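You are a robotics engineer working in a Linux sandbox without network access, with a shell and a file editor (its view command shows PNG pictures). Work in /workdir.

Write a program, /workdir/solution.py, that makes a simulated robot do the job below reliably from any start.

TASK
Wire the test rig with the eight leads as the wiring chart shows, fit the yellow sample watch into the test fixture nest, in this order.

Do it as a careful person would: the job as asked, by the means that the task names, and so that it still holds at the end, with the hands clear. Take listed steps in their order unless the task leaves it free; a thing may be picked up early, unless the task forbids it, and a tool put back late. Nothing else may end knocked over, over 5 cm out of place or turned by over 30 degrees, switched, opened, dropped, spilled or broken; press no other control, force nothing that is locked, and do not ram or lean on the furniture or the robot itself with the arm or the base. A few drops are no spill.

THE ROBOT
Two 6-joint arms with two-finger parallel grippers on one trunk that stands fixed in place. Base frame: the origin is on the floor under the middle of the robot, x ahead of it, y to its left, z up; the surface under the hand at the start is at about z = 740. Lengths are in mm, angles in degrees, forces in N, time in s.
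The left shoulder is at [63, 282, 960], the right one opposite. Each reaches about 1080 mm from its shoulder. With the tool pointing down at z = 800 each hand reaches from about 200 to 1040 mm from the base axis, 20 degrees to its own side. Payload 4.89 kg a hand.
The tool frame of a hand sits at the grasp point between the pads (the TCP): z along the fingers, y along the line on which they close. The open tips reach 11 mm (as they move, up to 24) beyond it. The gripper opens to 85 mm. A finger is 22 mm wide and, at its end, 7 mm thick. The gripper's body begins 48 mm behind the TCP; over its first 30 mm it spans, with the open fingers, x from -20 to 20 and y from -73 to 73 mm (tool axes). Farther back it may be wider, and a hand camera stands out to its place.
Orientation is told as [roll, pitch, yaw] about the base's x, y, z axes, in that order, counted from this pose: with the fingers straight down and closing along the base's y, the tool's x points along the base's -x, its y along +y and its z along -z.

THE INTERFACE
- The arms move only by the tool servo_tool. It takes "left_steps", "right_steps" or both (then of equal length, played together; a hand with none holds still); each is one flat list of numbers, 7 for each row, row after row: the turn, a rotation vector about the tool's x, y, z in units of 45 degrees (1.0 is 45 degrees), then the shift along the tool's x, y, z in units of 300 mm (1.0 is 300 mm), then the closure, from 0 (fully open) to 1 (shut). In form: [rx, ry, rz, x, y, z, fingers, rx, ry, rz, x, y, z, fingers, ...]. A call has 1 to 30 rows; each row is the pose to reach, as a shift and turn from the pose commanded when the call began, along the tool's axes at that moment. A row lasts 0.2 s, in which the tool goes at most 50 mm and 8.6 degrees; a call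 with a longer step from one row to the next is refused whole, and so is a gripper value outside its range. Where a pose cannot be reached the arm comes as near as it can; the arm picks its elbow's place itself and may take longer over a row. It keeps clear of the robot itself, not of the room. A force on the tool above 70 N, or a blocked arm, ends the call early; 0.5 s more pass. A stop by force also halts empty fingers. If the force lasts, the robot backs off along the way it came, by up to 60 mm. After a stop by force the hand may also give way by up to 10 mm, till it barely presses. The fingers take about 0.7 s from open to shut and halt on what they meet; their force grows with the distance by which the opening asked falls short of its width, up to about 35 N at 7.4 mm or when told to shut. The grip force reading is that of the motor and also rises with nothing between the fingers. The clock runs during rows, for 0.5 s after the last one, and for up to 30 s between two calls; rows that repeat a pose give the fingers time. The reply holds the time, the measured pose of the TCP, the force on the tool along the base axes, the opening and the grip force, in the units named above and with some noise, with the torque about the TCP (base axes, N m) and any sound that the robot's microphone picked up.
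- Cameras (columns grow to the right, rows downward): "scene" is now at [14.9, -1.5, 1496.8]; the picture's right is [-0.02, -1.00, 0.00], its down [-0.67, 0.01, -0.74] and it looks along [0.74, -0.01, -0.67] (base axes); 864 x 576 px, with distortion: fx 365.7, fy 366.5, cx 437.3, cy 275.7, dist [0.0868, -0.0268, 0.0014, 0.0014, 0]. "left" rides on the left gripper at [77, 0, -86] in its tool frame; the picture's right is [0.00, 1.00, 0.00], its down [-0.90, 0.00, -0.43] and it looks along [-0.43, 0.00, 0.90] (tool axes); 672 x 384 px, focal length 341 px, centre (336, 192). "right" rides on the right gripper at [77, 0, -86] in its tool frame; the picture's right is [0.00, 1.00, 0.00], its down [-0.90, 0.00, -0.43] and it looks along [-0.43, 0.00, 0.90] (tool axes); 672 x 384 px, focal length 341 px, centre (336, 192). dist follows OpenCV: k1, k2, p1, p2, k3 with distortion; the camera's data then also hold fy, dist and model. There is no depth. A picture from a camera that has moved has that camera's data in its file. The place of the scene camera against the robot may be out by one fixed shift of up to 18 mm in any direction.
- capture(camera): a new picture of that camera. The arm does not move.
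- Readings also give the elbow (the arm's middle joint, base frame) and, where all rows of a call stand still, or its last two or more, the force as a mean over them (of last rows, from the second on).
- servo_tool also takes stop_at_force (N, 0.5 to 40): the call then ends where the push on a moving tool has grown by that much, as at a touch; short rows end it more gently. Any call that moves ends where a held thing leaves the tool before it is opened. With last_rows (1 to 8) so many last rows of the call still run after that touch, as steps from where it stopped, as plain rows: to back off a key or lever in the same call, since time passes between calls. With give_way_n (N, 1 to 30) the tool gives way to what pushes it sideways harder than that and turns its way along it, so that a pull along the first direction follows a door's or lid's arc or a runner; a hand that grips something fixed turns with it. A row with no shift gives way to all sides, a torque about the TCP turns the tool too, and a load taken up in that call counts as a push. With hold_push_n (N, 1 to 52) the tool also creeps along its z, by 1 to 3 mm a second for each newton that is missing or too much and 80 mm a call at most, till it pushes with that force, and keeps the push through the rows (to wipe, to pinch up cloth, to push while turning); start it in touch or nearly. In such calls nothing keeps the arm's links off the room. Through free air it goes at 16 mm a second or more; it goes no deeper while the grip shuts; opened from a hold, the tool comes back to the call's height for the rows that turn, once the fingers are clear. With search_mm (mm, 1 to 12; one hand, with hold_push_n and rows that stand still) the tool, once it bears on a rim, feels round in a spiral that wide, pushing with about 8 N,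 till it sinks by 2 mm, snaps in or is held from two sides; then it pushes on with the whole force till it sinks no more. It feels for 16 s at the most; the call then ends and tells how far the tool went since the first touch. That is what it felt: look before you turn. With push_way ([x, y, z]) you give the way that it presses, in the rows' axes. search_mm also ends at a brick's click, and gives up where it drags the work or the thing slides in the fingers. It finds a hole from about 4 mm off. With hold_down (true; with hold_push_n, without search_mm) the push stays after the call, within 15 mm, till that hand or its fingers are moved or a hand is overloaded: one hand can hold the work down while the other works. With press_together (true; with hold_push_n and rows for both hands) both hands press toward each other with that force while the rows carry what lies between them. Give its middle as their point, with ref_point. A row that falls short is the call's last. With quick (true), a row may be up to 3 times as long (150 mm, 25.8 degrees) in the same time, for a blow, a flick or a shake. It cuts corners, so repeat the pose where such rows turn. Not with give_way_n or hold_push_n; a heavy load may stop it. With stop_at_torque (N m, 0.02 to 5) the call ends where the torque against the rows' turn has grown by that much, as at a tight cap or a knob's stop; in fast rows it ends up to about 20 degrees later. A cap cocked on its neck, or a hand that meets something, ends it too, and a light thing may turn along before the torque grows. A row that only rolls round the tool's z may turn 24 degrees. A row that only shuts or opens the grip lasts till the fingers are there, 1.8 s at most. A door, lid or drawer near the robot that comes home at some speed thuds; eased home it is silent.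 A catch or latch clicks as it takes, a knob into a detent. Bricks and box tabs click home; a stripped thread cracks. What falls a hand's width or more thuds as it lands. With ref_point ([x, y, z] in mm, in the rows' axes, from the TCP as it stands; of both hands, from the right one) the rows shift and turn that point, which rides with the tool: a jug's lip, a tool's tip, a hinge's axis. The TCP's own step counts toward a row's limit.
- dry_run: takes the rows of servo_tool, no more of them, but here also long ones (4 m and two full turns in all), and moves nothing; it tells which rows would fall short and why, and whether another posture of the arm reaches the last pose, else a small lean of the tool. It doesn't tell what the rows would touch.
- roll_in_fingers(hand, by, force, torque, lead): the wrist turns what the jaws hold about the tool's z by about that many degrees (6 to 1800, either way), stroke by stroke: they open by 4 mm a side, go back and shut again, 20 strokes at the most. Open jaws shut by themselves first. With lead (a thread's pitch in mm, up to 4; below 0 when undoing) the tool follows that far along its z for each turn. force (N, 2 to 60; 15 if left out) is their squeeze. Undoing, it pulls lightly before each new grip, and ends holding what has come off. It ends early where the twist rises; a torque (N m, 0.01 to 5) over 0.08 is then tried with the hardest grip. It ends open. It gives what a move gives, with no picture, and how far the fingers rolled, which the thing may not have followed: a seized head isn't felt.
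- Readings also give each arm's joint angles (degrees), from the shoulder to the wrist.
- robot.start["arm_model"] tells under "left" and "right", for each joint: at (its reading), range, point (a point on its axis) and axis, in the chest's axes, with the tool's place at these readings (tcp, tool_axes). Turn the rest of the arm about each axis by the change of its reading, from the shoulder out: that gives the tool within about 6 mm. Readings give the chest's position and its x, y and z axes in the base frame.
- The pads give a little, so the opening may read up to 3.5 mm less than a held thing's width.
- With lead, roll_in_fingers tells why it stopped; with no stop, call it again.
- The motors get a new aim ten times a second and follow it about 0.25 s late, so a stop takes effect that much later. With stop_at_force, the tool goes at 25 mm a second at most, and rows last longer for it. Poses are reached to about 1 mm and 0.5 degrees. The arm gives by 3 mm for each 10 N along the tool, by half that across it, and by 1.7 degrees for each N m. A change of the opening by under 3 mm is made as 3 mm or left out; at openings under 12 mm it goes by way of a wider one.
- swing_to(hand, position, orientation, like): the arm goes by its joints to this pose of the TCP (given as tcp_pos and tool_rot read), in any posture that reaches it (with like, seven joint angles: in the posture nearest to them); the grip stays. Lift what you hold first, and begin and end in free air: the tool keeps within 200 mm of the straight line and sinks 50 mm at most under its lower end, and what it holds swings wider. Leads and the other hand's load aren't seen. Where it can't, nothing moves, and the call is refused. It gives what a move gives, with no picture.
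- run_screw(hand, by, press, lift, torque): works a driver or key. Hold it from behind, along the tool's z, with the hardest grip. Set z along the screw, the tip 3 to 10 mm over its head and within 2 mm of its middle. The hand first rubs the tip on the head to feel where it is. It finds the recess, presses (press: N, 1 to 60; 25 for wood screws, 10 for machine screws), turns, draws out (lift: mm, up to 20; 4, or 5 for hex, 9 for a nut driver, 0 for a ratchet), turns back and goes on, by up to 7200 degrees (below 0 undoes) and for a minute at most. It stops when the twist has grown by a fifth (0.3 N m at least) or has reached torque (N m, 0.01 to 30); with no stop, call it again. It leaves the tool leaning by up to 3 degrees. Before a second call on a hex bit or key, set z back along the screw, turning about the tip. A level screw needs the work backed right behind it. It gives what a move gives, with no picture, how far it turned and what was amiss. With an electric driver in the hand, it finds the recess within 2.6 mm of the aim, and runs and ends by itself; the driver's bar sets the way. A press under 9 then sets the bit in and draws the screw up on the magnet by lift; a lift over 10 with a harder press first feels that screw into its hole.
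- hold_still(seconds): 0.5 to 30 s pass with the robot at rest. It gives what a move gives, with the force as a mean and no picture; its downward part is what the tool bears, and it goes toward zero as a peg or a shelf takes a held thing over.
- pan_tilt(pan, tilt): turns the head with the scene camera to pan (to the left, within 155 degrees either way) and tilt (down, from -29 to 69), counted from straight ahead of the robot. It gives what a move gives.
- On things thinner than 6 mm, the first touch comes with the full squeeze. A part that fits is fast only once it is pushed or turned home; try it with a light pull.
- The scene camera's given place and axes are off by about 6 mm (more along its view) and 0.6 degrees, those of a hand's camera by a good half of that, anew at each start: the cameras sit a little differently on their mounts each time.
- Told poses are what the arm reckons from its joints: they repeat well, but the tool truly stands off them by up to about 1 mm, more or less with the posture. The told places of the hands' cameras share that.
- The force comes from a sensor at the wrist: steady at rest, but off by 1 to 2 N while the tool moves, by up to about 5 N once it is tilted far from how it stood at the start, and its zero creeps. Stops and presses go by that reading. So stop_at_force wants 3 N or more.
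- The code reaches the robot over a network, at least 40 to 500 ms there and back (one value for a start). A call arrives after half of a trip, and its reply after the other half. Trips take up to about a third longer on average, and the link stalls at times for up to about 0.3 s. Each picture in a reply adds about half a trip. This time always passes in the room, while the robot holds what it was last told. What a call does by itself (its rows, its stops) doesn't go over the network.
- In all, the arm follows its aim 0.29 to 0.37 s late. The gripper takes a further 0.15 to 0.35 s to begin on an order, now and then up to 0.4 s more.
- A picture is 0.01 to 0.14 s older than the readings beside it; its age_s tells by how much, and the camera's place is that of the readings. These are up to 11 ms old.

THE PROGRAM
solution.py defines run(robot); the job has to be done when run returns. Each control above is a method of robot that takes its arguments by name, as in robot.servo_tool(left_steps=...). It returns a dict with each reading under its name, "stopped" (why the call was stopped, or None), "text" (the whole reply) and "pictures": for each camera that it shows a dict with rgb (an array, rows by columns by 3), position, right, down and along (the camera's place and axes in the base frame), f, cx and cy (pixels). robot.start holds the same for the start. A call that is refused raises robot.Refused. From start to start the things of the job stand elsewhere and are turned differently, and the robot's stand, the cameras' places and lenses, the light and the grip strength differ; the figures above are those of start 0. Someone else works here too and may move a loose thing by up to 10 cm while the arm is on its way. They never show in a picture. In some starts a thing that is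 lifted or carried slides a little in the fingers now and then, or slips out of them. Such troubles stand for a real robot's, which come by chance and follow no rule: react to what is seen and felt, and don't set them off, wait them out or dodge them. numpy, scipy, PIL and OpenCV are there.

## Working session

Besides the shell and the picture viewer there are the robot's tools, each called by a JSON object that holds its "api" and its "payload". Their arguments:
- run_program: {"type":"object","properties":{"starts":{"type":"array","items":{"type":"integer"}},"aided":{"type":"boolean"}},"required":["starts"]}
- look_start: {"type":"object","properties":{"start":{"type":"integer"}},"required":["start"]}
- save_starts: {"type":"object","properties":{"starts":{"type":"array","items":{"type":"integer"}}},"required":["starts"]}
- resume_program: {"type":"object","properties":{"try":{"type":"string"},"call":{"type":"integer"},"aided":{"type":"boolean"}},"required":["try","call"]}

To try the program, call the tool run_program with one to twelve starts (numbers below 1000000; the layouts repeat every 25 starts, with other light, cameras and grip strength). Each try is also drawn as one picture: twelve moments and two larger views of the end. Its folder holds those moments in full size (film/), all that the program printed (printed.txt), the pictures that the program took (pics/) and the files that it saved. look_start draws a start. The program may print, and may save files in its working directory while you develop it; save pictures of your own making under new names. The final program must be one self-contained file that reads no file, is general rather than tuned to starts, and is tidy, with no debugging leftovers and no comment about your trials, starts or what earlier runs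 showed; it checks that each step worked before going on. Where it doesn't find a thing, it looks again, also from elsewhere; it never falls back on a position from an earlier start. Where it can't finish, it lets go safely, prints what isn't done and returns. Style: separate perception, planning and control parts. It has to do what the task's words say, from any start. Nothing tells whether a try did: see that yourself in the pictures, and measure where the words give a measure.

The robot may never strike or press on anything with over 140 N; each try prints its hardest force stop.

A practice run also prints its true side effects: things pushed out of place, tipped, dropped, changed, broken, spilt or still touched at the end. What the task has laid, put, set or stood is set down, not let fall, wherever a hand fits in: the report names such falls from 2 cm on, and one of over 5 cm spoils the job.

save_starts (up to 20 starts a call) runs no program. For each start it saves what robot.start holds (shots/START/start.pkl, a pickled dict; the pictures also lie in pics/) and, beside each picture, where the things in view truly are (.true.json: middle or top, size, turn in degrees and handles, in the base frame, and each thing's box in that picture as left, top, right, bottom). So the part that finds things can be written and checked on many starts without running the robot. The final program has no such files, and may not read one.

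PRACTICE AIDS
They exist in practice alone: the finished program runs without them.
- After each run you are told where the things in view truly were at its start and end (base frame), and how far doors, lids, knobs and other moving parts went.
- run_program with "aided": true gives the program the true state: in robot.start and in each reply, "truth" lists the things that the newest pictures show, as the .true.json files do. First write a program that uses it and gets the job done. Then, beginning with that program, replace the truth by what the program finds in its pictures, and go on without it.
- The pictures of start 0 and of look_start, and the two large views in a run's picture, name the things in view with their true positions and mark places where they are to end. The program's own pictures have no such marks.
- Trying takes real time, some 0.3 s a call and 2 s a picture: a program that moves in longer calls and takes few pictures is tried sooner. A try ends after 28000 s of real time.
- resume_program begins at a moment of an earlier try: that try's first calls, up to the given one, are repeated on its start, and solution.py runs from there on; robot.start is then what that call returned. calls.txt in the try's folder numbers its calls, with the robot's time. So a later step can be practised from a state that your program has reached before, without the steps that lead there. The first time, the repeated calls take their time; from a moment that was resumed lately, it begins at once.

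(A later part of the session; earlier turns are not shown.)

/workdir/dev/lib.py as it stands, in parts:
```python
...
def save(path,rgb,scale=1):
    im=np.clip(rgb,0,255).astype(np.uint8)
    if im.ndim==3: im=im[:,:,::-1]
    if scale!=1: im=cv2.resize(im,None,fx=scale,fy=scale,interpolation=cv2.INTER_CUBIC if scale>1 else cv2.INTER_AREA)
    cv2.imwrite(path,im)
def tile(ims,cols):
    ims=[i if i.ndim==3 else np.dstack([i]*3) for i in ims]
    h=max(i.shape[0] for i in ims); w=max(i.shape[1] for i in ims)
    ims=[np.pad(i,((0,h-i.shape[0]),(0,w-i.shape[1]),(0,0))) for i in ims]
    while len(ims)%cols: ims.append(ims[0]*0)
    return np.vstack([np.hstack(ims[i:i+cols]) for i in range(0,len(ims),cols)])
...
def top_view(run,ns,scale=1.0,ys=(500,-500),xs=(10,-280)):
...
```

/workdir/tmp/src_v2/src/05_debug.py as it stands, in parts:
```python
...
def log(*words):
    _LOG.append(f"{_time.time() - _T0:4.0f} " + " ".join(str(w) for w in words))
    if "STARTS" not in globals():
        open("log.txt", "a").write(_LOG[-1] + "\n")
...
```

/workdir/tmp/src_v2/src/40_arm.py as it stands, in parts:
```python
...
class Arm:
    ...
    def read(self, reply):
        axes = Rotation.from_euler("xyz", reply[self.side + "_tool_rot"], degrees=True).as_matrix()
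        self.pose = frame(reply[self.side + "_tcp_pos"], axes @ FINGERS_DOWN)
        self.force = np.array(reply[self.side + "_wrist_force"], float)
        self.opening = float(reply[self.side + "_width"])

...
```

{"api": "run_program", "payload": {"starts": [3003,4023,4005,4010,4013,4014,4015,4016,4017,4020,4021,4022]}}

```text
start 3003: the program ran to its end; ended at 1686 s after 699 calls; force stops 0; side effects: none; picture: runs/035_start3003/film.png
truly, at the start (base frame, mm): red lead middle [861.0, 259.0, 758.0]; red plug middle [781.0, 212.0, 747.0], turned -67.0 degrees; red plug middle [798.0, 172.0, 747.0], turned -67.0 degrees; black lead middle [865.0, -16.0, 751.0]; black plug middle [784.0, -18.0, 747.0], turned -70.0 degrees; black plug middle [799.0, -60.0, 747.0], turned -70.0 degrees; yellow lead middle [800.0, 300.0, 743.0]; yellow plug middle [691.0, 306.0, 747.0], turned -82.0 degrees; yellow plug middle [697.0, 263.0, 747.0], turned -82.0 degrees; orange lead middle [825.0, 120.0, 743.0]; orange plug middle [724.0, 79.0, 747.0], turned -56.0 degrees; orange plug middle [748.0, 43.0, 747.0], turned -56.0 degrees; blue lead middle [778.0, -372.0, 743.0]; blue plug middle [696.0, -297.0, 747.0], turned -121.0 degrees; blue plug middle [673.0, -335.0, 747.0], turned -121.0 degrees; white lead middle [779.0, -71.0, 743.0]
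truly, at the end (base frame, mm): red lead middle [805.0, 214.0, 767.0]; red plug middle [886.0, 171.0, 770.0], turned 90.0 degrees; red plug middle [886.0, 322.0, 770.0], turned 90.0 degrees; black lead middle [808.0, 154.0, 763.0]; black plug middle [886.0, 19.0, 770.0], turned 90.0 degrees; black plug middle [886.0, 280.0, 770.0], turned 90.0 degrees; yellow lead middle [808.0, 105.0, 759.0]; yellow plug middle [886.0, -23.0, 770.0], turned 90.0 degrees; yellow plug middle [886.0, 238.0, 770.0], turned 90.0 degrees; orange lead middle [782.0, 101.0, 752.0]; orange plug middle [886.0, 61.0, 770.0], turned 90.0 degrees; orange plug middle [886.0, 129.0, 770.0], turned 90.0 degrees; blue lead middle [792.0, -161.0, 754.0]; blue plug middle [888.0, -259.0, 770.0], turned 90.0 degrees; blue plug middle [888.0, -65.0, 770.0], turned 90.0 degrees; white lead middle [792.0, -205.0, 754.0]
All eight leads are wired and the watch is in its nest.

start 4023: the program ran to its end; ended at 1820 s after 704 calls; force stops 0; side effects: none; picture: runs/035_start4023/film.png
truly, at the start (base frame, mm): red lead middle [863.0, 227.0, 743.0]; red plug middle [794.0, 237.0, 747.0], turned -111.0 degrees; red plug middle [778.0, 196.0, 747.0], turned -111.0 degrees; black lead middle [819.0, 44.0, 743.0]; black plug middle [715.0, 74.0, 747.0], turned -95.0 degrees; black plug middle [711.0, 30.0, 747.0], turned -95.0 degrees; yellow lead middle [772.0, 359.0, 743.0]; yellow plug middle [662.0, 363.0, 747.0], turned -77.0 degrees; yellow plug middle [672.0, 320.0, 747.0], turned -77.0 degrees; orange lead middle [768.0, 165.0, 743.0]; orange plug middle [662.0, 200.0, 747.0], turned -79.0 degrees; orange plug middle [670.0, 157.0, 747.0], turned -79.0 degrees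; blue lead middle [870.0, -307.0, 784.0]; blue plug middle [785.0, -266.0, 747.0], turned -100.0 degrees; blue plug middle [778.0, -310.0, 747.0], turned -100.0 degrees; white lead middle [781.0, -30.0, 743.0]
truly, at the end (base frame, mm): red lead middle [798.0, 280.0, 754.0]; red plug middle [886.0, 221.0, 770.0], turned 89.0 degrees; red plug middle [886.0, 372.0, 770.0], turned 90.0 degrees; black lead middle [807.0, 200.0, 757.0]; black plug middle [886.0, 69.0, 770.0], turned 90.0 degrees; black plug middle [886.0, 330.0, 770.0], turned 91.0 degrees; yellow lead middle [807.0, 159.0, 759.0]; yellow plug middle [886.0, 27.0, 770.0], turned 90.0 degrees; yellow plug middle [886.0, 288.0, 770.0], turned 90.0 degrees; orange lead middle [786.0, 167.0, 753.0]; orange plug middle [886.0, 111.0, 770.0], turned 90.0 degrees; orange plug middle [886.0, 179.0, 770.0], turned 90.0 degrees; blue lead middle [794.0, -107.0, 752.0]; blue plug middle [888.0, -209.0, 770.0], turned 90.0 degrees; blue plug middle [888.0, -15.0, 770.0], turned 90.0 degrees; white lead middle [792.0, -154.0, 752.0]
All eight leads are wired and the watch is in its nest.

start 4005: the program ran to its end; ended at 1557 s after 675 calls; force stops 0; side effects: none; picture: runs/035_start4005/film.png
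truly, at the start (base frame, mm): red lead middle [845.0, 215.0, 743.0]; red plug middle [777.0, 221.0, 747.0], turned -122.0 degrees; red plug middle [754.0, 183.0, 747.0], turned -122.0 degrees; black lead middle [860.0, 33.0, 748.0]; black plug middle [801.0, 42.0, 747.0], turned -115.0 degrees; black plug middle [782.0, 2.0, 747.0], turned -115.0 degrees; yellow lead middle [778.0, 343.0, 743.0]; yellow plug middle [674.0, 373.0, 747.0], turned -94.0 degrees; yellow plug middle [670.0, 329.0, 747.0], turned -94.0 degrees; orange lead middle [816.0, 136.0, 743.0]; orange plug middle [707.0, 138.0, 747.0], turned -80.0 degrees; orange plug middle [715.0, 95.0, 747.0], turned -80.0 degrees; blue lead middle [837.0, -263.0, 743.0]; blue plug middle [736.0, -243.0, 747.0], turned -96.0 degrees; blue plug middle [731.0, -287.0, 747.0], turned -96.0 degrees; white lead middle [858.0, -66.0, 746.0]
truly, at the end (base frame, mm): red lead middle [805.0, 271.0, 754.0]; red plug middle [886.0, 221.0, 770.0], turned 89.0 degrees; red plug middle [886.0, 372.0, 770.0], turned 90.0 degrees; black lead middle [818.0, 201.0, 759.0]; black plug middle [886.0, 69.0, 770.0], turned 90.0 degrees; black plug middle [886.0, 330.0, 770.0], turned 90.0 degrees; yellow lead middle [808.0, 158.0, 754.0]; yellow plug middle [886.0, 27.0, 770.0], turned 90.0 degrees; yellow plug middle [886.0, 288.0, 770.0], turned 90.0 degrees; orange lead middle [782.0, 141.0, 754.0]; orange plug middle [886.0, 111.0, 770.0], turned 90.0 degrees; orange plug middle [886.0, 179.0, 770.0], turned 90.0 degrees; blue lead middle [793.0, -114.0, 752.0]; blue plug middle [888.0, -209.0, 770.0], turned 89.0 degrees; blue plug middle [888.0, -15.0, 770.0], turned 90.0 degrees; white lead middle [800.0, -150.0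, 756.0]
All eight leads are wired and the watch is in its nest.

start 4010: the program ran to its end; ended at 1865 s after 702 calls; force stops 0; side effects: none; picture: runs/035_start4010/film.png
truly, at the start (base frame, mm): red lead middle [852.0, 185.0, 743.0]; red plug middle [764.0, 224.0, 747.0], turned -98.0 degrees; red plug middle [757.0, 180.0, 747.0], turned -98.0 degrees; black lead middle [801.0, -34.0, 744.0]; black plug middle [699.0, -13.0, 747.0], turned -90.0 degrees; black plug middle [690.0, -54.0, 747.0], turned -91.0 degrees; yellow lead middle [786.0, 305.0, 743.0]; yellow plug middle [686.0, 349.0, 747.0], turned -72.0 degrees; yellow plug middle [700.0, 307.0, 747.0], turned -72.0 degrees; orange lead middle [793.0, 11.0, 744.0]; orange plug middle [726.0, 99.0, 747.0], turned -131.0 degrees; orange plug middle [701.0, 65.0, 747.0], turned -128.0 degrees; blue lead middle [854.0, -316.0, 743.0]; blue plug middle [767.0, -299.0, 747.0], turned -101.0 degrees; blue plug middle [758.0, -342.0, 747.0], turned -101.0 degrees; white lead middle [859.0, -117.0, 747.0]
truly, at the end (base frame, mm): red lead middle [850.0, 280.0, 758.0]; red plug middle [886.0, 322.0, 770.0], turned 90.0 degrees; red plug middle [886.0, 171.0, 770.0], turned 90.0 degrees; black lead middle [806.0, 148.0, 762.0]; black plug middle [886.0, 280.0, 770.0], turned -90.0 degrees; black plug middle [886.0, 19.0, 770.0], turned -90.0 degrees; yellow lead middle [815.0, 115.0, 760.0]; yellow plug middle [886.0, -23.0, 770.0], turned 90.0 degrees; yellow plug middle [886.0, 238.0, 770.0], turned 90.0 degrees; orange lead middle [783.0, 87.0, 753.0]; orange plug middle [886.0, 61.0, 770.0], turned 90.0 degrees; orange plug middle [885.0, 129.0, 770.0], turned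 90.0 degrees; blue lead middle [800.0, -166.0, 752.0]; blue plug middle [888.0, -259.0, 770.0], turned 90.0 degrees; blue plug middle [888.0, -65.0, 770.0], turned 90.0 degrees; white lead middle [801.0, -200.0, 751.0]
All eight leads are wired and the watch is in its nest.

start 4013: the program ran to its end; ended at 1585 s after 653 calls; force stops 0; side effects: none; picture: runs/035_start4013/film.png
truly, at the start (base frame, mm): red lead middle [807.0, 293.0, 743.0]; red plug middle [699.0, 300.0, 747.0], turned -82.0 degrees; red plug middle [705.0, 256.0, 747.0], turned -82.0 degrees; black lead middle [853.0, 91.0, 743.0]; black plug middle [763.0, 118.0, 747.0], turned -85.0 degrees; black plug middle [766.0, 74.0, 747.0], turned -85.0 degrees; yellow lead middle [839.0, 375.0, 744.0]; yellow plug middle [743.0, 401.0, 747.0], turned -98.0 degrees; yellow plug middle [736.0, 358.0, 747.0], turned -98.0 degrees; orange lead middle [836.0, 198.0, 743.0]; orange plug middle [745.0, 199.0, 747.0], turned -90.0 degrees; orange plug middle [746.0, 155.0, 747.0], turned -90.0 degrees; blue lead middle [857.0, -212.0, 743.0]; blue plug middle [762.0, -215.0, 747.0], turned -70.0 degrees; blue plug middle [777.0, -257.0, 747.0], turned -70.0 degrees; white lead middle [818.0, -14.0, 743.0]
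truly, at the end (base frame, mm): red lead middle [787.0, 349.0, 754.0]; red plug middle [886.0, 271.0, 770.0], turned 90.0 degrees; red plug middle [886.0, 422.0, 770.0], turned 90.0 degrees; black lead middle [813.0, 250.0, 751.0]; black plug middle [886.0, 119.0, 770.0], turned 90.0 degrees; black plug middle [886.0, 380.0, 770.0], turned 91.0 degrees; yellow lead middle [809.0, 206.0, 755.0]; yellow plug middle [886.0, 77.0, 770.0], turned 90.0 degrees; yellow plug middle [886.0, 338.0, 770.0], turned 90.0 degrees; orange lead middle [796.0, 177.0, 752.0]; orange plug middle [886.0, 161.0, 770.0], turned 90.0 degrees; orange plug middle [886.0, 229.0, 770.0], turned 90.0 degrees; blue lead middle [799.0, -58.0, 752.0]; blue plug middle [888.0, -159.0, 770.0], turned 90.0 degrees; blue plug middle [888.0, 35.0, 770.0], turned 90.0 degrees; white lead middle [793.0, -104.0, 751.0]
All eight leads are wired and the watch is in its nest.

start 4014: the program ran to its end; ended at 1758 s after 644 calls; force stops 0; side effects: none; picture: runs/035_start4014/film.png
truly, at the start (base frame, mm): red lead middle [852.0, 226.0, 743.0]; red plug middle [765.0, 268.0, 747.0], turned -82.0 degrees; red plug middle [771.0, 224.0, 747.0], turned -82.0 degrees; black lead middle [849.0, -26.0, 744.0]; black plug middle [764.0, 23.0, 747.0], turned -107.0 degrees; black plug middle [752.0, -19.0, 747.0], turned -107.0 degrees; yellow lead middle [783.0, 388.0, 743.0]; yellow plug middle [672.0, 393.0, 747.0], turned -72.0 degrees; yellow plug middle [686.0, 351.0, 747.0], turned -72.0 degrees; orange lead middle [773.0, 153.0, 743.0]; orange plug middle [665.0, 171.0, 747.0], turned -88.0 degrees; orange plug middle [667.0, 127.0, 747.0], turned -88.0 degrees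; blue lead middle [851.0, -300.0, 746.0]; blue plug middle [766.0, -248.0, 747.0], turned -109.0 degrees; blue plug middle [752.0, -290.0, 747.0], turned -109.0 degrees; white lead middle [769.0, -19.0, 743.0]
truly, at the end (base frame, mm): red lead middle [804.0, 313.0, 752.0]; red plug middle [886.0, 221.0, 770.0], turned 90.0 degrees; red plug middle [886.0, 372.0, 770.0], turned 90.0 degrees; black lead middle [809.0, 198.0, 756.0]; black plug middle [886.0, 69.0, 770.0], turned 89.0 degrees; black plug middle [886.0, 330.0, 770.0], turned 90.0 degrees; yellow lead middle [807.0, 158.0, 757.0]; yellow plug middle [886.0, 27.0, 770.0], turned 89.0 degrees; yellow plug middle [886.0, 288.0, 770.0], turned 90.0 degrees; orange lead middle [783.0, 137.0, 752.0]; orange plug middle [886.0, 111.0, 770.0], turned 90.0 degrees; orange plug middle [885.0, 179.0, 770.0], turned 90.0 degrees; blue lead middle [797.0, -117.0, 752.0]; blue plug middle [888.0, -209.0, 770.0], turned 90.0 degrees; blue plug middle [888.0, -15.0, 770.0], turned 90.0 degrees; white lead middle [792.0, -155.0, 753.0]
All eight leads are wired and the watch is in its nest.

start 4015: the program ran to its end; ended at 1509 s after 644 calls; force stops 0; side effects: none; picture: runs/035_start4015/film.png
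truly, at the start (base frame, mm): red lead middle [841.0, 234.0, 743.0]; red plug middle [750.0, 279.0, 747.0], turned -72.0 degrees; red plug middle [764.0, 237.0, 747.0], turned -72.0 degrees; black lead middle [852.0, -20.0, 744.0]; black plug middle [768.0, 23.0, 747.0], turned -104.0 degrees; black plug middle [757.0, -19.0, 747.0], turned -104.0 degrees; yellow lead middle [872.0, 445.0, 743.0]; yellow plug middle [764.0, 437.0, 747.0], turned -74.0 degrees; yellow plug middle [775.0, 395.0, 747.0], turned -74.0 degrees; orange lead middle [791.0, 159.0, 743.0]; orange plug middle [685.0, 180.0, 747.0], turned -90.0 degrees; orange plug middle [685.0, 136.0, 747.0], turned -90.0 degrees; blue lead middle [836.0, -304.0, 744.0]; blue plug middle [742.0, -252.0, 747.0], turned -108.0 degrees; blue plug middle [728.0, -294.0, 747.0], turned -108.0 degrees; white lead middle [785.0, -16.0, 743.0]
truly, at the end (base frame, mm): red lead middle [804.0, 320.0, 753.0]; red plug middle [886.0, 221.0, 770.0], turned 90.0 degrees; red plug middle [886.0, 372.0, 770.0], turned 90.0 degrees; black lead middle [810.0, 199.0, 758.0]; black plug middle [886.0, 69.0, 770.0], turned 90.0 degrees; black plug middle [886.0, 330.0, 770.0], turned 90.0 degrees; yellow lead middle [807.0, 157.0, 759.0]; yellow plug middle [886.0, 27.0, 770.0], turned 89.0 degrees; yellow plug middle [886.0, 288.0, 770.0], turned 90.0 degrees; orange lead middle [783.0, 137.0, 753.0]; orange plug middle [886.0, 111.0, 770.0], turned 90.0 degrees; orange plug middle [886.0, 179.0, 770.0], turned 90.0 degrees; blue lead middle [793.0, -112.0, 751.0]; blue plug middle [888.0, -209.0, 770.0], turned 90.0 degrees; blue plug middle [888.0, -15.0, 770.0], turned 90.0 degrees; white lead middle [792.0, -152.0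, 755.0]
All eight leads are wired and the watch is in its nest.

start 4016: the program ran to its end; ended at 1654 s after 629 calls; force stops 0; side effects: none; picture: runs/035_start4016/film.png
truly, at the start (base frame, mm): red lead middle [769.0, 201.0, 743.0]; red plug middle [659.0, 195.0, 747.0], turned -70.0 degrees; red plug middle [674.0, 154.0, 747.0], turned -70.0 degrees; black lead middle [791.0, -1.0, 743.0]; black plug middle [682.0, 9.0, 747.0], turned -84.0 degrees; black plug middle [687.0, -35.0, 747.0], turned -84.0 degrees; yellow lead middle [859.0, 266.0, 744.0]; yellow plug middle [779.0, 280.0, 747.0], turned -98.0 degrees; yellow plug middle [773.0, 237.0, 747.0], turned -98.0 degrees; orange lead middle [857.0, 76.0, 744.0]; orange plug middle [789.0, 103.0, 747.0], turned -117.0 degrees; orange plug middle [769.0, 65.0, 747.0], turned -117.0 degrees; blue lead middle [781.0, -357.0, 743.0]; blue plug middle [683.0, -304.0, 747.0], turned -107.0 degrees; blue plug middle [670.0, -346.0, 747.0], turned -107.0 degrees; white lead middle [838.0, -119.0, 743.0]
truly, at the end (base frame, mm): red lead middle [786.0, 249.0, 754.0]; red plug middle [886.0, 171.0, 770.0], turned 90.0 degrees; red plug middle [886.0, 322.0, 770.0], turned 90.0 degrees; black lead middle [808.0, 149.0, 755.0]; black plug middle [886.0, 19.0, 770.0], turned 90.0 degrees; black plug middle [886.0, 280.0, 770.0], turned 90.0 degrees; yellow lead middle [812.0, 106.0, 756.0]; yellow plug middle [886.0, -23.0, 770.0], turned 89.0 degrees; yellow plug middle [886.0, 238.0, 770.0], turned 90.0 degrees; orange lead middle [806.0, 71.0, 751.0]; orange plug middle [886.0, 61.0, 770.0], turned 90.0 degrees; orange plug middle [886.0, 129.0, 770.0], turned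 90.0 degrees; blue lead middle [792.0, -163.0, 754.0]; blue plug middle [888.0, -259.0, 770.0], turned 90.0 degrees; blue plug middle [888.0, -65.0, 770.0], turned 90.0 degrees; white lead middle [795.0, -214.0, 752.0]
All eight leads are wired and the watch is in its nest.

start 4017: the program ran to its end; ended at 1614 s after 678 calls; force stops 0; side effects: none; picture: runs/035_start4017/film.png
truly, at the start (base frame, mm): red lead middle [854.0, 156.0, 743.0]; red plug middle [778.0, 133.0, 747.0], turned -96.0 degrees; red plug middle [773.0, 89.0, 747.0], turned -96.0 degrees; black lead middle [843.0, 40.0, 743.0]; black plug middle [741.0, 38.0, 747.0], turned -56.0 degrees; black plug middle [766.0, 2.0, 747.0], turned -56.0 degrees; yellow lead middle [856.0, 315.0, 743.0]; yellow plug middle [766.0, 312.0, 747.0], turned -76.0 degrees; yellow plug middle [777.0, 269.0, 747.0], turned -76.0 degrees; orange lead middle [763.0, 68.0, 749.0]; orange plug middle [664.0, 106.0, 747.0], turned -103.0 degrees; orange plug middle [654.0, 64.0, 747.0], turned -103.0 degrees; blue lead middle [783.0, -235.0, 745.0]; blue plug middle [670.0, -253.0, 747.0], turned -71.0 degrees; blue plug middle [691.0, -293.0, 747.0], turned -71.0 degrees; white lead middle [827.0, -73.0, 743.0]
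truly, at the end (base frame, mm): red lead middle [793.0, 274.0, 754.0]; red plug middle [886.0, 221.0, 770.0], turned 90.0 degrees; red plug middle [886.0, 372.0, 770.0], turned 90.0 degrees; black lead middle [810.0, 204.0, 752.0]; black plug middle [886.0, 69.0, 770.0], turned 90.0 degrees; black plug middle [886.0, 330.0, 770.0], turned 91.0 degrees; yellow lead middle [813.0, 158.0, 753.0]; yellow plug middle [886.0, 27.0, 770.0], turned 90.0 degrees; yellow plug middle [886.0, 288.0, 770.0], turned 90.0 degrees; orange lead middle [782.0, 147.0, 754.0]; orange plug middle [886.0, 111.0, 770.0], turned 90.0 degrees; orange plug middle [886.0, 179.0, 770.0], turned 90.0 degrees; blue lead middle [792.0, -110.0, 755.0]; blue plug middle [888.0, -209.0, 770.0], turned 90.0 degrees; blue plug middle [888.0, -15.0, 770.0], turned 90.0 degrees; white lead middle [793.0, -160.0, 752.0]
All eight leads are wired and the watch is in its nest.

start 4020: the program ran to its end; ended at 1982 s after 722 calls; force stops 0; side effects: none; picture: runs/035_start4020/film.png
truly, at the start (base frame, mm): red lead middle [847.0, 225.0, 743.0]; red plug middle [775.0, 286.0, 747.0], turned -88.0 degrees; red plug middle [776.0, 242.0, 747.0], turned -88.0 degrees; black lead middle [837.0, 60.0, 744.0]; black plug middle [747.0, 126.0, 747.0], turned -91.0 degrees; black plug middle [745.0, 79.0, 747.0], turned -91.0 degrees; yellow lead middle [796.0, 319.0, 743.0]; yellow plug middle [700.0, 370.0, 747.0], turned -106.0 degrees; yellow plug middle [687.0, 328.0, 747.0], turned -106.0 degrees; orange lead middle [757.0, 67.0, 743.0]; orange plug middle [650.0, 87.0, 747.0], turned -89.0 degrees; orange plug middle [650.0, 43.0, 747.0], turned -89.0 degrees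; blue lead middle [834.0, -267.0, 743.0]; blue plug middle [741.0, -234.0, 747.0], turned -112.0 degrees; blue plug middle [724.0, -275.0, 747.0], turned -112.0 degrees; white lead middle [849.0, -59.0, 743.0]
truly, at the end (base frame, mm): red lead middle [809.0, 317.0, 755.0]; red plug middle [886.0, 221.0, 770.0], turned 90.0 degrees; red plug middle [886.0, 372.0, 770.0], turned 90.0 degrees; black lead middle [809.0, 203.0, 754.0]; black plug middle [886.0, 69.0, 770.0], turned 89.0 degrees; black plug middle [886.0, 330.0, 770.0], turned 91.0 degrees; yellow lead middle [808.0, 157.0, 754.0]; yellow plug middle [886.0, 27.0, 770.0], turned 90.0 degrees; yellow plug middle [886.0, 288.0, 770.0], turned 91.0 degrees; orange lead middle [782.0, 140.0, 753.0]; orange plug middle [886.0, 111.0, 770.0], turned 90.0 degrees; orange plug middle [886.0, 179.0, 770.0], turned 90.0 degrees; blue lead middle [793.0, -117.0, 752.0]; blue plug middle [888.0, -209.0, 770.0], turned 89.0 degrees; blue plug middle [888.0, -15.0, 770.0], turned 90.0 degrees; white lead middle [805.0, -145.0, 750.0]
All eight leads are wired and the watch is in its nest.

start 4021: the program ran to its end; ended at 1885 s after 738 calls; force stops 0; side effects: none; picture: runs/035_start4021/film.png
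truly, at the start (base frame, mm): red lead middle [788.0, 210.0, 743.0]; red plug middle [706.0, 281.0, 747.0], turned -116.0 degrees; red plug middle [684.0, 242.0, 747.0], turned -117.0 degrees; black lead middle [885.0, 144.0, 777.0]; black plug middle [804.0, 121.0, 747.0], turned -78.0 degrees; black plug middle [816.0, 77.0, 747.0], turned -76.0 degrees; yellow lead middle [832.0, 385.0, 743.0]; yellow plug middle [729.0, 421.0, 747.0], turned -88.0 degrees; yellow plug middle [731.0, 377.0, 747.0], turned -88.0 degrees; orange lead middle [825.0, 181.0, 744.0]; orange plug middle [718.0, 186.0, 747.0], turned -82.0 degrees; orange plug middle [722.0, 140.0, 747.0], turned -81.0 degrees; blue lead middle [784.0, -241.0, 743.0]; blue plug middle [687.0, -190.0, 747.0], turned -110.0 degrees; blue plug middle [672.0, -231.0, 747.0], turned -110.0 degrees; white lead middle [808.0, 60.0, 743.0]
truly, at the end (base frame, mm): red lead middle [787.0, 349.0, 754.0]; red plug middle [886.0, 271.0, 770.0], turned 90.0 degrees; red plug middle [886.0, 422.0, 770.0], turned 90.0 degrees; black lead middle [808.0, 254.0, 760.0]; black plug middle [886.0, 119.0, 770.0], turned -79.0 degrees; black plug middle [886.0, 380.0, 770.0], turned 90.0 degrees; yellow lead middle [807.0, 209.0, 756.0]; yellow plug middle [886.0, 77.0, 770.0], turned 89.0 degrees; yellow plug middle [886.0, 338.0, 770.0], turned 91.0 degrees; orange lead middle [783.0, 200.0, 751.0]; orange plug middle [886.0, 161.0, 770.0], turned 90.0 degrees; orange plug middle [886.0, 229.0, 770.0], turned 90.0 degrees; blue lead middle [792.0, -64.0, 753.0]; blue plug middle [888.0, -159.0, 770.0], turned 90.0 degrees; blue plug middle [888.0, 35.0, 770.0], turned 90.0 degrees; white lead middle [791.0, -100.0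, 756.0]
All eight leads are wired and the watch is in its nest.

start 4022: the program ran to its end; ended at 1720 s after 673 calls; force stops 0; side effects: none; picture: runs/035_start4022/film.png
truly, at the start (base frame, mm): red lead middle [820.0, 152.0, 743.0]; red plug middle [710.0, 157.0, 747.0], turned -84.0 degrees; red plug middle [720.0, 115.0, 747.0], turned -81.0 degrees; black lead middle [822.0, -84.0, 743.0]; black plug middle [722.0, -42.0, 747.0], turned -101.0 degrees; black plug middle [713.0, -85.0, 747.0], turned -101.0 degrees; yellow lead middle [808.0, 234.0, 743.0]; yellow plug middle [700.0, 251.0, 747.0], turned -91.0 degrees; yellow plug middle [702.0, 212.0, 747.0], turned -87.0 degrees; orange lead middle [795.0, 70.0, 743.0]; orange plug middle [687.0, 63.0, 747.0], turned -75.0 degrees; orange plug middle [698.0, 21.0, 747.0], turned -75.0 degrees; blue lead middle [798.0, -298.0, 743.0]; blue plug middle [691.0, -326.0, 747.0], turned -64.0 degrees; blue plug middle [710.0, -366.0, 747.0], turned -64.0 degrees; white lead middle [847.0, -174.0, 744.0]
truly, at the end (base frame, mm): red lead middle [787.0, 197.0, 752.0]; red plug middle [886.0, 121.0, 770.0], turned 90.0 degrees; red plug middle [886.0, 272.0, 770.0], turned 91.0 degrees; black lead middle [808.0, 99.0, 780.0]; black plug middle [886.0, -31.0, 770.0], turned 90.0 degrees; black plug middle [886.0, 230.0, 770.0], turned 90.0 degrees; yellow lead middle [817.0, 61.0, 759.0]; yellow plug middle [885.0, 188.0, 771.0], turned 87.0 degrees; yellow plug middle [886.0, -73.0, 770.0], turned 90.0 degrees; orange lead middle [797.0, 68.0, 765.0]; orange plug middle [886.0, 11.0, 770.0], turned 90.0 degrees; orange plug middle [886.0, 79.0, 770.0], turned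 90.0 degrees; blue lead middle [792.0, -213.0, 755.0]; blue plug middle [888.0, -309.0, 770.0], turned 90.0 degrees; blue plug middle [888.0, -115.0, 770.0], turned 90.0 degrees; white lead middle [800.0, -251.0, 753.0]
All eight leads are wired and the watch is in its nest.
```

```bash
cd /workdir; python3 dev/sum.py 035 10 | grep -v "watch set" | cut -c1-140; grep -H "STOP" runs/035*/log.txt | python3 -c "
import sys,re
for l in sys.stdin:
    m=re.findall(r'\[([^\]]*)\]',l)
    p=[float(x) for x in m[0].split()]
    if p[2]>780 and p[0]<900: print(l.split(':')[0].split('/')[1], l.split(':')[1].split()[0], p, m[1])
"; cat dev/verify.py; python3 dev/verify.py 035
```

```text
035_start3003 182 pics 2 berths All eight leads are wired and the watch 
035_start4005 175 pics 1 berths All eight leads are wired and the watch 
     [35] red>supply + left 0.0 slide 1.2 pitch 6.5 0.36
     [75] orange>fixture bat+ left 0.0 poke (0.0, 1.8) depth 3.9 load
035_start4010 189 pics 1 berths All eight leads are wired and the watch 
     [26] TROUBLE the red plug lies out of reach
     [136] TROUBLE the fingers came down on something beside the black plug
035_start4013 175 pics 0 berths All eight leads are wired and the watch 
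     [90] TROUBLE the red plug lies out of reach
035_start4014 168 pics 0 berths All eight leads are wired and the watch 
035_start4015 168 pics 0 berths All eight leads are wired and the watch 
035_start4016 168 pics 0 berths All eight leads are wired and the watch 
035_start4017 175 pics 1 berths All eight leads are wired and the watch 
     [114] red>supply + left 0.3 poke (0.0, 1.8) depth 3.3 load
     [130] orange>meter out left 0.4 poke (0.0, 1.8) depth 4.1 load
035_start4020 189 pics 3 berths All eight leads are wired and the watch 
     [128] white>fixture clk right 0.0 slide 0.6 pitch -4.0 0.32
035_start4021 196 pics 3 berths All eight leads are wired and the watch 
     [79] heard: thud, thud
     [79] STOP stopped in row 8 (right hand): the held thing left the tool; the 
     [79] TROUBLE the right hand was stopped on its way
     [159] black>fixture bat- left 0.0 slide 1.6 pitch -9.0 0.41
035_start4022 175 pics 1 berths All eight leads are wired and the watch 
     [59] white>logger clk right 1.2 slide -0.4 pitch 5.0 0.31
035_start4023 189 pics 3 berths All eight leads are wired and the watch 
     [152] green>tester out right 0.0 slide 1.9 pitch -4.0 0.32
035_start4021 1272 [773.9, -243.5, 1186.3]  0.  -0.5  2.2
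035_start4022 764 [728.3, -177.6, 1013.6]  0.3 -0.3  0.4
exec(open('/workdir/dev/lib.py').read())
run=sys.argv[1]; charts=[]; strips=[]
for d in sorted(glob.glob(f'/workdir/runs/{run}_start*'),key=lambda d:int(d.split('start')[1])):
    name=os.path.basename(d); R=run_pics(name); s=d.split('start')[1]
    rig0=find_rig([load_view(f'{d}/pics/000_{side}.png') for side in ('left','right')])
    cal={}
    for side in ('left','right'):
        V=[load_view(f) for f in R if f.endswith(side+'.png')][:7]; cal[side]=calibrate(V,rig0)
    pickle.dump(cal,open(f'/workdir/tmp/cal_{name}.pkl','wb'))
    # the last ten survey pictures, laid on the plane of the sockets' axes
    S=[]
    for f in R[::-1]:
        side='left' if f.endswith('left.png') else 'right'; rig,mount=cal[side]; v=load_view(f,mount)
        local=inverse(rig)@v.tool
        if abs(local[0,3]+188)<4 and abs(local[2,3]-165)<4: S.append((v,rig))
        if len(S)==10: break
    best=None
    for v,rig in S:
        cells=apply(rig,grid(np.arange(8,-52,-.6),np.arange(410,-370,-.5),[0.])[:,:,0])
        dist=np.where(v.sees(cells),np.linalg.norm(cells-v.eye,axis=-1),np.inf); im=v.sample(v.rgb,cells)
        if best is None: best,out=dist,im
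        else: out[dist<best]=im[dist<best]; best=np.minimum(best,dist)
    out=np.ascontiguousarray(np.clip(out,0,255).astype(np.uint8)); cv2.putText(out,s,(2,92),0,.6,(0,255,255),2); strips.append(out)
    # the watch, from the last two pictures
    side='left' if R[-1].endswith('left.png') else 'right'; rig,mount=cal[side]
    P=[Colours(load_view(f,mount,45),rig) for f in R[-2:]]; w=place_watch(P,[find_watch(p,rig) for p in P])
    print(s,len(R),'pics; watch off nest',(inverse(rig@NESTED)@w)[:3,3].round(1),'heading',round(heading_of(w[:3,0])),'tilt',round(np.degrees(np.arccos(min(w[2,2],1)))))
head=np.full((22,strips[0].shape[1],3),255,np.uint8)
for k,y in SOCKETS.items(): cv2.putText(head,LEAD_OF[k],(int((410-y)*2)-26,16),0,.5,(0,0,0),1)
save('/workdir/tmp/strips.png',np.vstack([head,*strips]))
3003 182 pics; watch off nest [0.7 0.2 0.1] heading 0 tilt 0
4005 175 pics; watch off nest [-0.3  0.6  0.7] heading 0 tilt 0
4010 189 pics; watch off nest [-0.3  0.1 -0.5] heading 0 tilt 0
4013 175 pics; watch off nest [ 0.4 -0.8 -0.1] heading 0 tilt 0
4014 168 pics; watch off nest [ 1.2 -0.6 -0.5] heading 0 tilt 0
4015 168 pics; watch off nest [ 0.6  0.2 -0.5] heading 0 tilt 0
4016 168 pics; watch off nest [-0.1  0.3  0. ] heading 0 tilt 0
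4017 175 pics; watch off nest [-0.   0.1  0.4] heading 0 tilt 0
4020 189 pics; watch off nest [-0.4  0.  -0.1] heading 0 tilt 0
4021 196 pics; watch off nest [ 0.6  1.  -0. ] heading 0 tilt 0
4022 175 pics; watch off nest [ 0.6  0.9 -0.4] heading 1 tilt 0
4023 189 pics; watch off nest [ 0.7  0.1 -0.5] heading 0 tilt 0
```

View /workdir/tmp/strips.png

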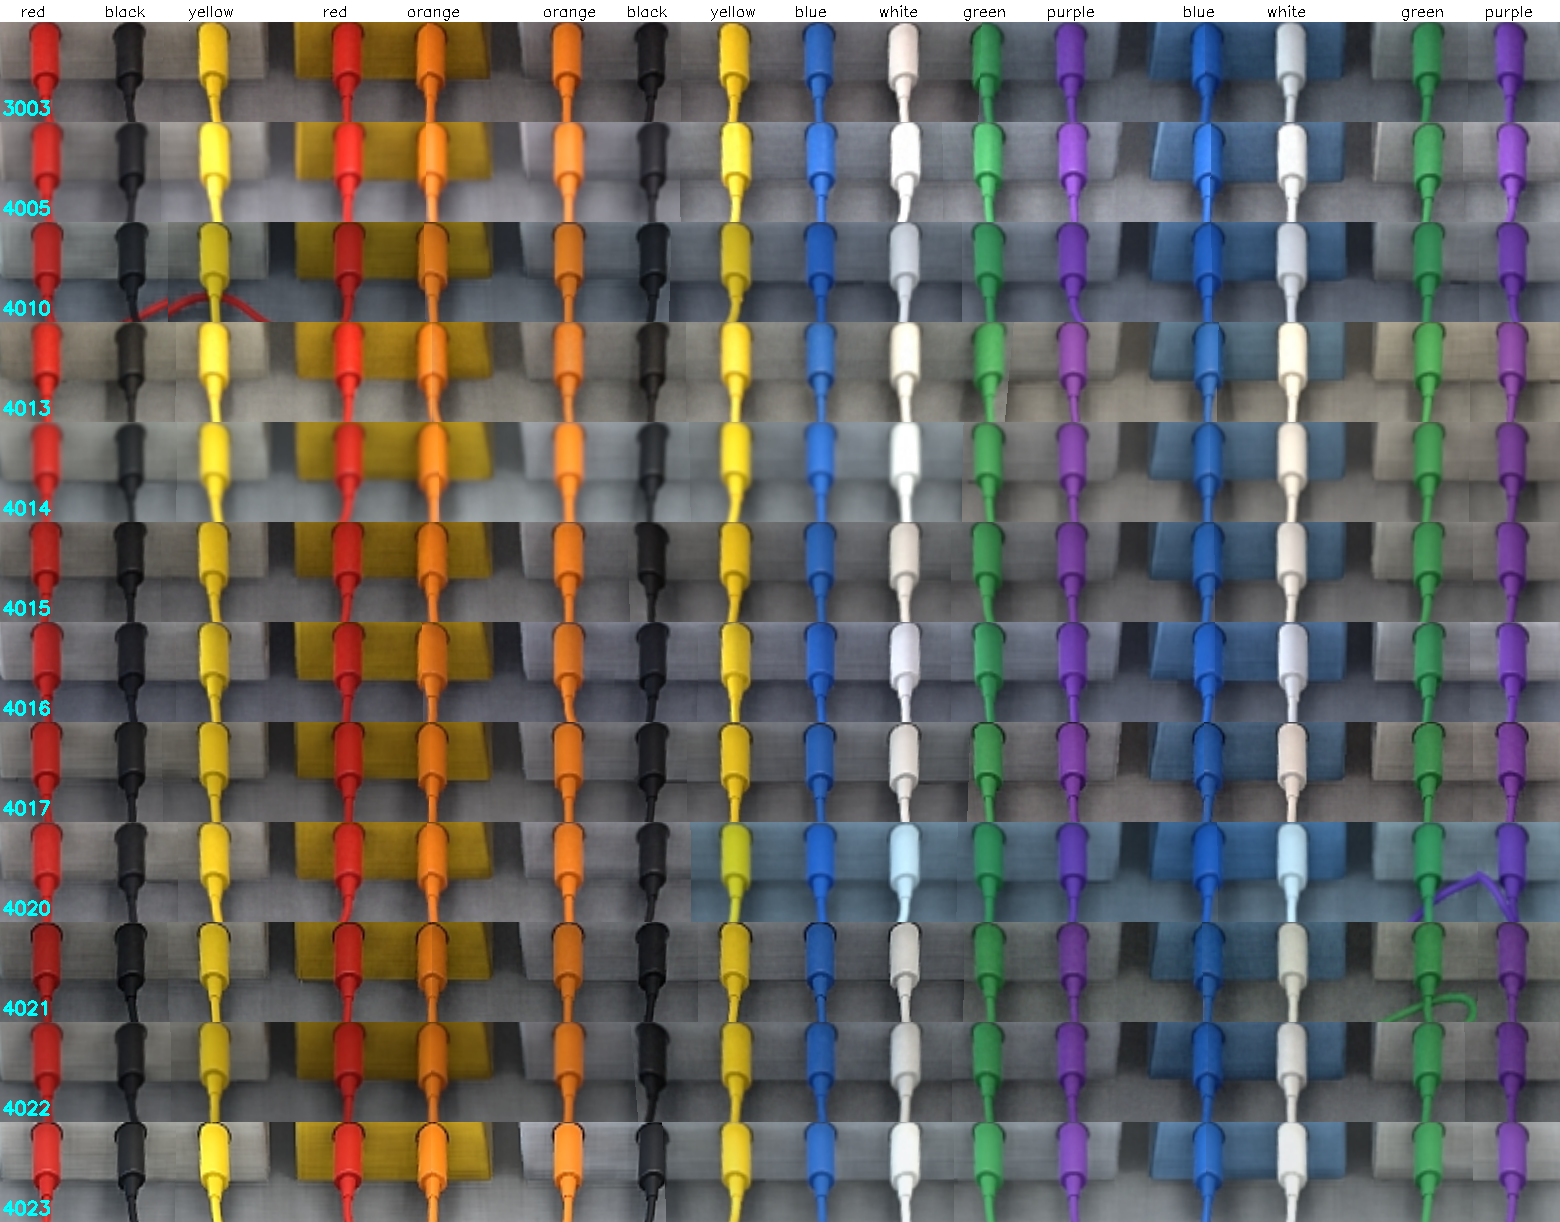

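```bash
cd /workdir; awk '/ pic /{n++} {print n,$0}' runs/035_start4021/log.txt | awk '$1>=77 && $1<=86' | grep -v -E "seating|watch| pic " | cut -c1-300; echo; awk '/ pic /{n++} {print n,$0}' runs/035_start4022/log.txt | awk '$1>=56 && $1<=64' | grep -v -E "seating|watch| pic "| cut -c1-300
cat > tmp/t.py <<'E'
exec(open('/workdir/dev/lib.py').read())
ims=[top_view('035_start4021',range(73,78),1.0,(200,-600)),top_view('035_start4021',range(80,85),1.0,(200,-600)),top_view('035_start4022',range(52,57),1.0,(200,-600)),top_view('035_start4022',range(60,65),1.0,(200,-600))]
save('/workdir/tmp/m.png',tile(ims,2))
E
python3 tmp/t.py
```

```text
77 1182 survey right red(677,243,150) red(705,281,153) bla(651,-171,-73) bla(685,170,78) yel(731,377,-178) yel(729,421,-178) blu(673,-232,161) blu(689,-190,160) whi(729,-18,-144) whi(703,28,-151) gre(788,-421,-83) gre(723,-185,107) gaps {} 4
77 1182 needs {'red': (['bla'], ['yel']), 'bla': (['gre'], ['yel']), 'yel': ([], ['whi']), 'blu': (['gre'], []), 'whi': (['bla', 'gre'], []), 'gre': ([], [])}
77 1182 PLUG green [ 722.6 -184.6  745.9] 107 -> tester out right 3.2
78 1194  seen [ 721.8 -184.3  745.9] 105 0.97 moved [-0.8  0.4  0. ]
78 1194  grasp Grasp(twist=0.0, lean=10.0, along=-3.0, opening=18.0, shallow=False, direct=True, cost=1.3599999999999999) False []
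79 1196  fit [ 0.1 -0.3  1.5] height 1.5 pitch -6.0 0.93
79 1205   STOP stopped in row 10 (right hand): the force on the tool changed by as much as was asked; the [ 724.1 -188.9  769.9] [ 1.5 -0.4  2.4]
79 1207  down True tips 6.1 [-0.2 -0.2  5. ]
79 1213  width 13.6 [0. 0. 0.]
79 1218  draw 100 room 99
79 1266  tail to [720.2 -94.4 745.9] 120 0.92
79 1272    heard: thud, thud
79 1272   STOP stopped in row 8 (right hand): the held thing left the tool; the commanded pose is now the [ 773.9 -243.5 1186.3] [ 0.  -0.5  2.2]
79 1272 TROUBLE the right hand was stopped on its way
84 1296 survey right red(677,243,150) red(705,280,154) bla(652,-170,-71) bla(685,169,78) yel(731,377,-178) yel(729,421,-178) blu(688,-187,157) blu(673,-232,161) whi(729,-18,-144) whi(703,28,-151) gre(759,-350,129) gre(772,-292,125) gaps {} 4
84 1296 needs {'red': (['bla'], ['yel']), 'bla': ([], ['yel']), 'yel': ([], ['whi']), 'blu': ([], []), 'whi': (['bla', 'gre'], []), 'gre': ([], [])}
84 1297 PLUG blue [ 673.1 -231.8  745.8] 161 -> fixture data right 0.0
85 1311  seen [ 672.5 -232.3  745.8] 160 0.98 moved [-0.6 -0.5 -0. ]
85 1311  grasp Grasp(twist=0.0, lean=10.0, along=-3.0, opening=24.0, shallow=False, direct=True, cost=0.0) False []
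86 1314  fit [0.1 0.1 0.1] height 0.1 pitch 1.6 0.89
86 1317   STOP stopped in row 10 (right hand): the force on the tool changed by as much as was asked; the [ 679.  -234.3  764.9] [-0.7  0.9  1. ]
86 1318  down True tips 0.5 [0.5 0.  0.2]
86 1320  width 14.0 [0. 0. 0.]
86 1324  draw 53 room 50
86 1371  tail to [ 697.9 -238.6  745.8] -114 0.0

56  714 survey left bla(722,-41,169) bla(713,-84,169) yel(710,243,162) yel(741,191,-133) blu(693,-324,-153) blu(712,-364,-153) whi(760,-164,175) whi(758,-209,175) gre(670,-414,-174) gre(675,-458,-174) pur(675,-197,169) pur(666,-239,168) gaps {} 4
56  714 needs {'bla': ([], ['yel']), 'yel': ([], ['bla']), 'blu': ([], ['whi']), 'whi': ([], []), 'gre': ([], ['whi']), 'pur': (['whi'], [])}
56  714 PLUG white [ 760.3 -164.4  746.4] 175 -> logger clk right 1.2
57  729  seen [ 758.9 -164.7  747.1] 175 0.96 moved [-1.4 -0.3  0.7]
57  729  grasp Grasp(twist=0.0, lean=10.0, along=-3.0, opening=24.0, shallow=False, direct=True, cost=0.0) False []
58  731  fit [-0.2  0.1 -0.8] height -0.8 pitch 3.0 0.88
58  735  down True tips -0.4 [ 0.4  0.3 -0.1]
58  737  width 14.0 [0. 0. 0.]
58  740  draw 40 room 135
58  764   STOP stopped in row 7 (right hand): the force on the tool changed by as much as was asked; the  [ 728.3 -177.6 1013.6] [ 0.3 -0.3  0.4]
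58  808  tail to [ 672.2 -113.   747.1] 122 1.15
59  877  held [-3.2  0.  20.9] slide -0.4 pitch 5.0 0.31
59  888  poke (0.0, 0.0) depth 5.2 load [-3.8 -0.6  0.8] off [-0.2 -0. ]
59  893    heard: snap
59  893  push 0.0 gap -0.5 load [-11.3  -0.5   2. ] off [-0.3  0.1]
59  895  push 0.0 gap -0.9 load [-26.4  -0.9   5.3] off [-0.2  0.1]
64  927 survey right bla(713,-85,168) bla(721,-42,169) yel(710,243,162) yel(741,191,-133) blu(693,-325,-153) blu(712,-364,-154) whi(682,-116,99) gre(670,-414,-174) gre(675,-458,-174) pur(665,-239,174) pur(673,-197,173) gaps {} 5
64  927 PLUG white [ 681.9 -115.7  747.1] 99 -> fixture clk right 0.0
64  934   astray [-1.9  0.1 -2.8] [-0.2 -0.7 -0.2]
```

View /workdir/tmp/m.png

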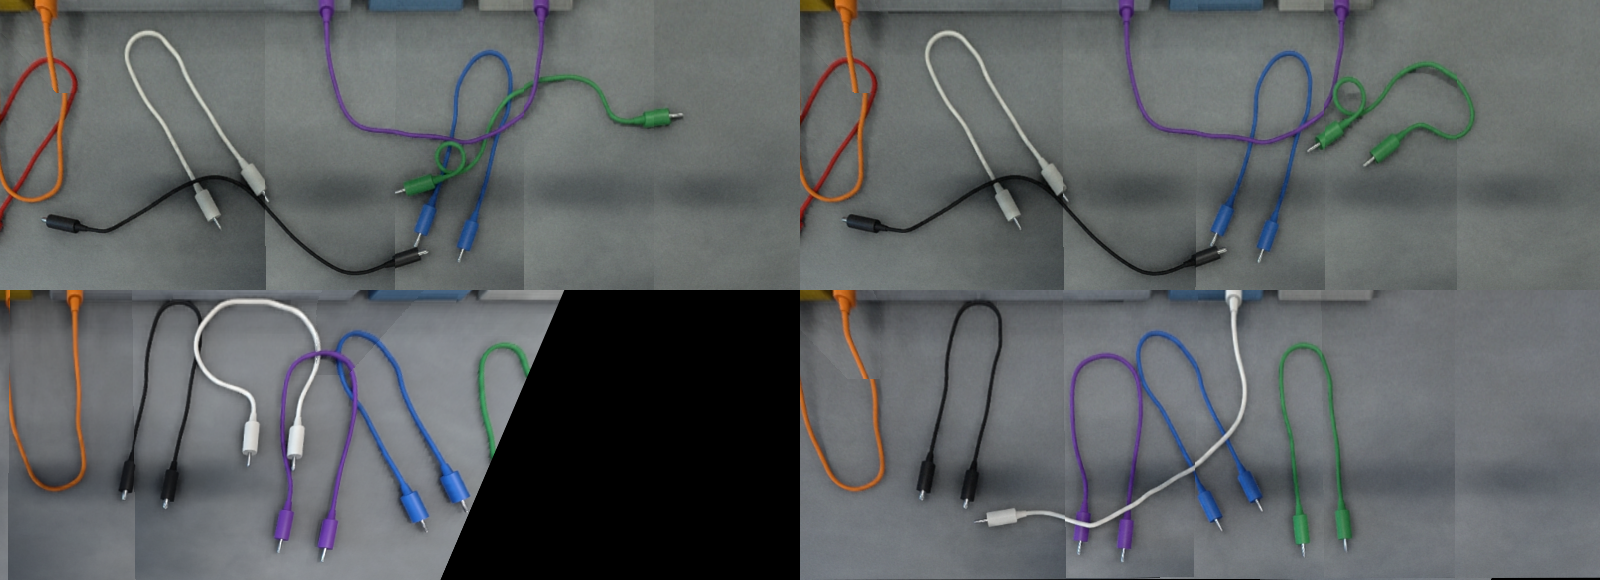

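```bash
cd /workdir; cat > tmp/t.py <<'E'
import glob,re,numpy as np
rows=[]
for f in sorted(glob.glob('/workdir/runs/*/log.txt')):
    if int(f.split('/')[-2][:3])<18: continue
    cur=None
    for l in open(f):
        t=l.split(None,1)[1].strip()
        if t.startswith('grasp'): sh='shallow=True' in t
        if t.startswith('fit'):
            m=re.search(r'height (\S+) pitch (\S+)',t); cur=dict(run=f.split('/')[-2],h=float(m[1]),p=float(m[2]),ev=[],sh=sh)
        elif cur is None: continue
        elif t.startswith('down'): cur['tips']=float(t.split()[3]); rows.append(cur)
        elif t.startswith('width'): cur['w']=t.split()[1]
        elif t.startswith('held'): cur['ev'].append(t[t.index('slide'):])
        elif t.startswith(('TROUBLE','drawn','berth')) or 'thud' in t or (t.startswith('push') and not t.startswith('push 0.0')): cur['ev'].append(t[:50])
        elif t.startswith('survey'): cur=None
d=np.array([r['tips']-r['h'] for r in rows]); print(len(rows),np.histogram(d,[-20,-2,-1,0,1,2,3,4,5,5.5,30])[0])
for r in sorted(rows,key=lambda r:r['tips']-r['h']):
    if r['tips']-r['h']>3 or any('thud' in e or 'slipped' in e for e in r['ev']): print(r['run'],round(r['tips']-r['h'],1),r['sh'],r.get('w'),r['ev'])
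E
python3 tmp/t.py
```

```text
1009 [  0   4 186 662 113   7   7  16   3  11]
033_start3003 1.3 False 13.9 ['heard: thud, thud', 'slide -1.0 pitch 5.5 0.18']
033_start3023 3.5 True 13.5 ['berth [ 739.4 -554.2  747.8] -74']
026_start74 3.5 False 13.9 ['berth [679.8 237.2 747.9] 90']
018_start61 3.6 False 13.9 ['slide 0.9 pitch 1.5 0.25']
018_start61 3.8 True 13.6 []
021_start79 3.9 False 14.1 ['slide 0.8 pitch 21.5 0.2', 'TROUBLE the orange plug sits badly in the fingers']
033_start3023 3.9 False 14.1 ['slide -1.2 pitch -0.5 0.23']
033_start3007 4.0 False 14.0 ['slide 0.1 pitch 0.5 0.19']
021_start78 4.1 False 14.1 ['slide 0.3 pitch 1.0 0.23']
033_start3019 4.1 False 14.1 ['slide -0.7 pitch -1.5 0.28']
018_start61 4.2 False 13.9 ['slide 1.3 pitch -2.0 0.28']
021_start75 4.2 False 13.9 ['slide 0.5 pitch 0.0 0.31']
028_start2000 4.2 False 13.9 ['slide 0.4 pitch 1.0 0.36']
018_start35 4.3 False 13.7 ['slide -0.8 pitch -1.0 0.26']
026_start24 4.3 False 14.0 ['berth [679.5 236.7 746.6] 90']
018_start25 4.4 False 13.9 ['slide 0.7 pitch 0.0 0.23']
035_start4014 4.4 False 14.1 ['slide -0.4 pitch -2.0 0.27']
035_start4021 4.6 False 13.6 ['heard: thud, thud', 'TROUBLE the right hand was stopped on its way']
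021_start76 4.6 False 14.0 ['slide -1.4 pitch 0.0 0.24']
033_start3023 4.6 True 13.5 ['slide -1.4 pitch 3.0 0.22']
033_start3012 4.7 False 14.0 ['slide -0.2 pitch -1.0 0.32']
026_start37 4.8 False 14.0 ['slide 0.6 pitch -0.5 0.3']
021_start76 4.8 False 14.0 ['slide 0.3 pitch 17.0 0.22', 'TROUBLE the blue plug sits badly in the fingers']
018_start61 4.9 True 13.6 ['slide 0.2 pitch -1.0 0.32']
018_start53 5.1 False 14.0 ['berth [ 789.9 -496.5  746.8] -74']
021_start82 5.1 False 14.0 ['slide -0.1 pitch 0.5 0.24']
021_start86 5.1 True 14.1 ['slide 0.5 pitch -0.5 0.39']
033_start3019 5.7 True 14.1 ['slide -0.7 pitch 1.0 0.26']
021_start76 5.8 False None ['TROUBLE the fingers came down on something beside ']
033_start3011 5.9 True 13.6 ['slide -0.1 pitch -1.0 0.32']
033_start3023 6.4 False None ['TROUBLE the fingers came down on something beside ']
021_start76 7.0 False None ['TROUBLE the fingers came down on something beside ']
028_start2010 8.8 False None ['TROUBLE the fingers came down on something beside ']
028_start2010 9.5 False None ['TROUBLE the fingers came down on something beside ']
033_start3010 11.1 False None ['TROUBLE the fingers came down on something beside ']
035_start4010 11.3 False None ['TROUBLE the fingers came down on something beside ']
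028_start2010 11.9 False None ['TROUBLE the fingers came down on something beside ']
021_start85 12.9 False None ['TROUBLE the fingers came down on something beside ']
```

```bash
cd /workdir; python3 dev/final.py; cp solution.py tmp/final_v2.py; grep -n -E "log\(|open\(|np\.save|imwrite|# log|truth|_time" solution.py; python3 -m py_compile solution.py && echo ok; grep -n "print(" solution.py
```

```text
2202 lines []
270:        self.shade, self.darkness = light / level, -np.log(np.clip(smooth.max(-1) / level, 0.06, 1.1))
624:    layers = np.dstack([np.log(cv2.GaussianBlur(view.rgb, (0, 0), 0.6) + 20.0), picture.relief(colour)])
ok
2196:        print("Stopped:", trouble)
2200:        print("The hand could not be put away:", trouble)
2202:    print("Not done: " + "; ".join(undone) if undone else "All eight leads are wired and the watch is in its nest.")
```

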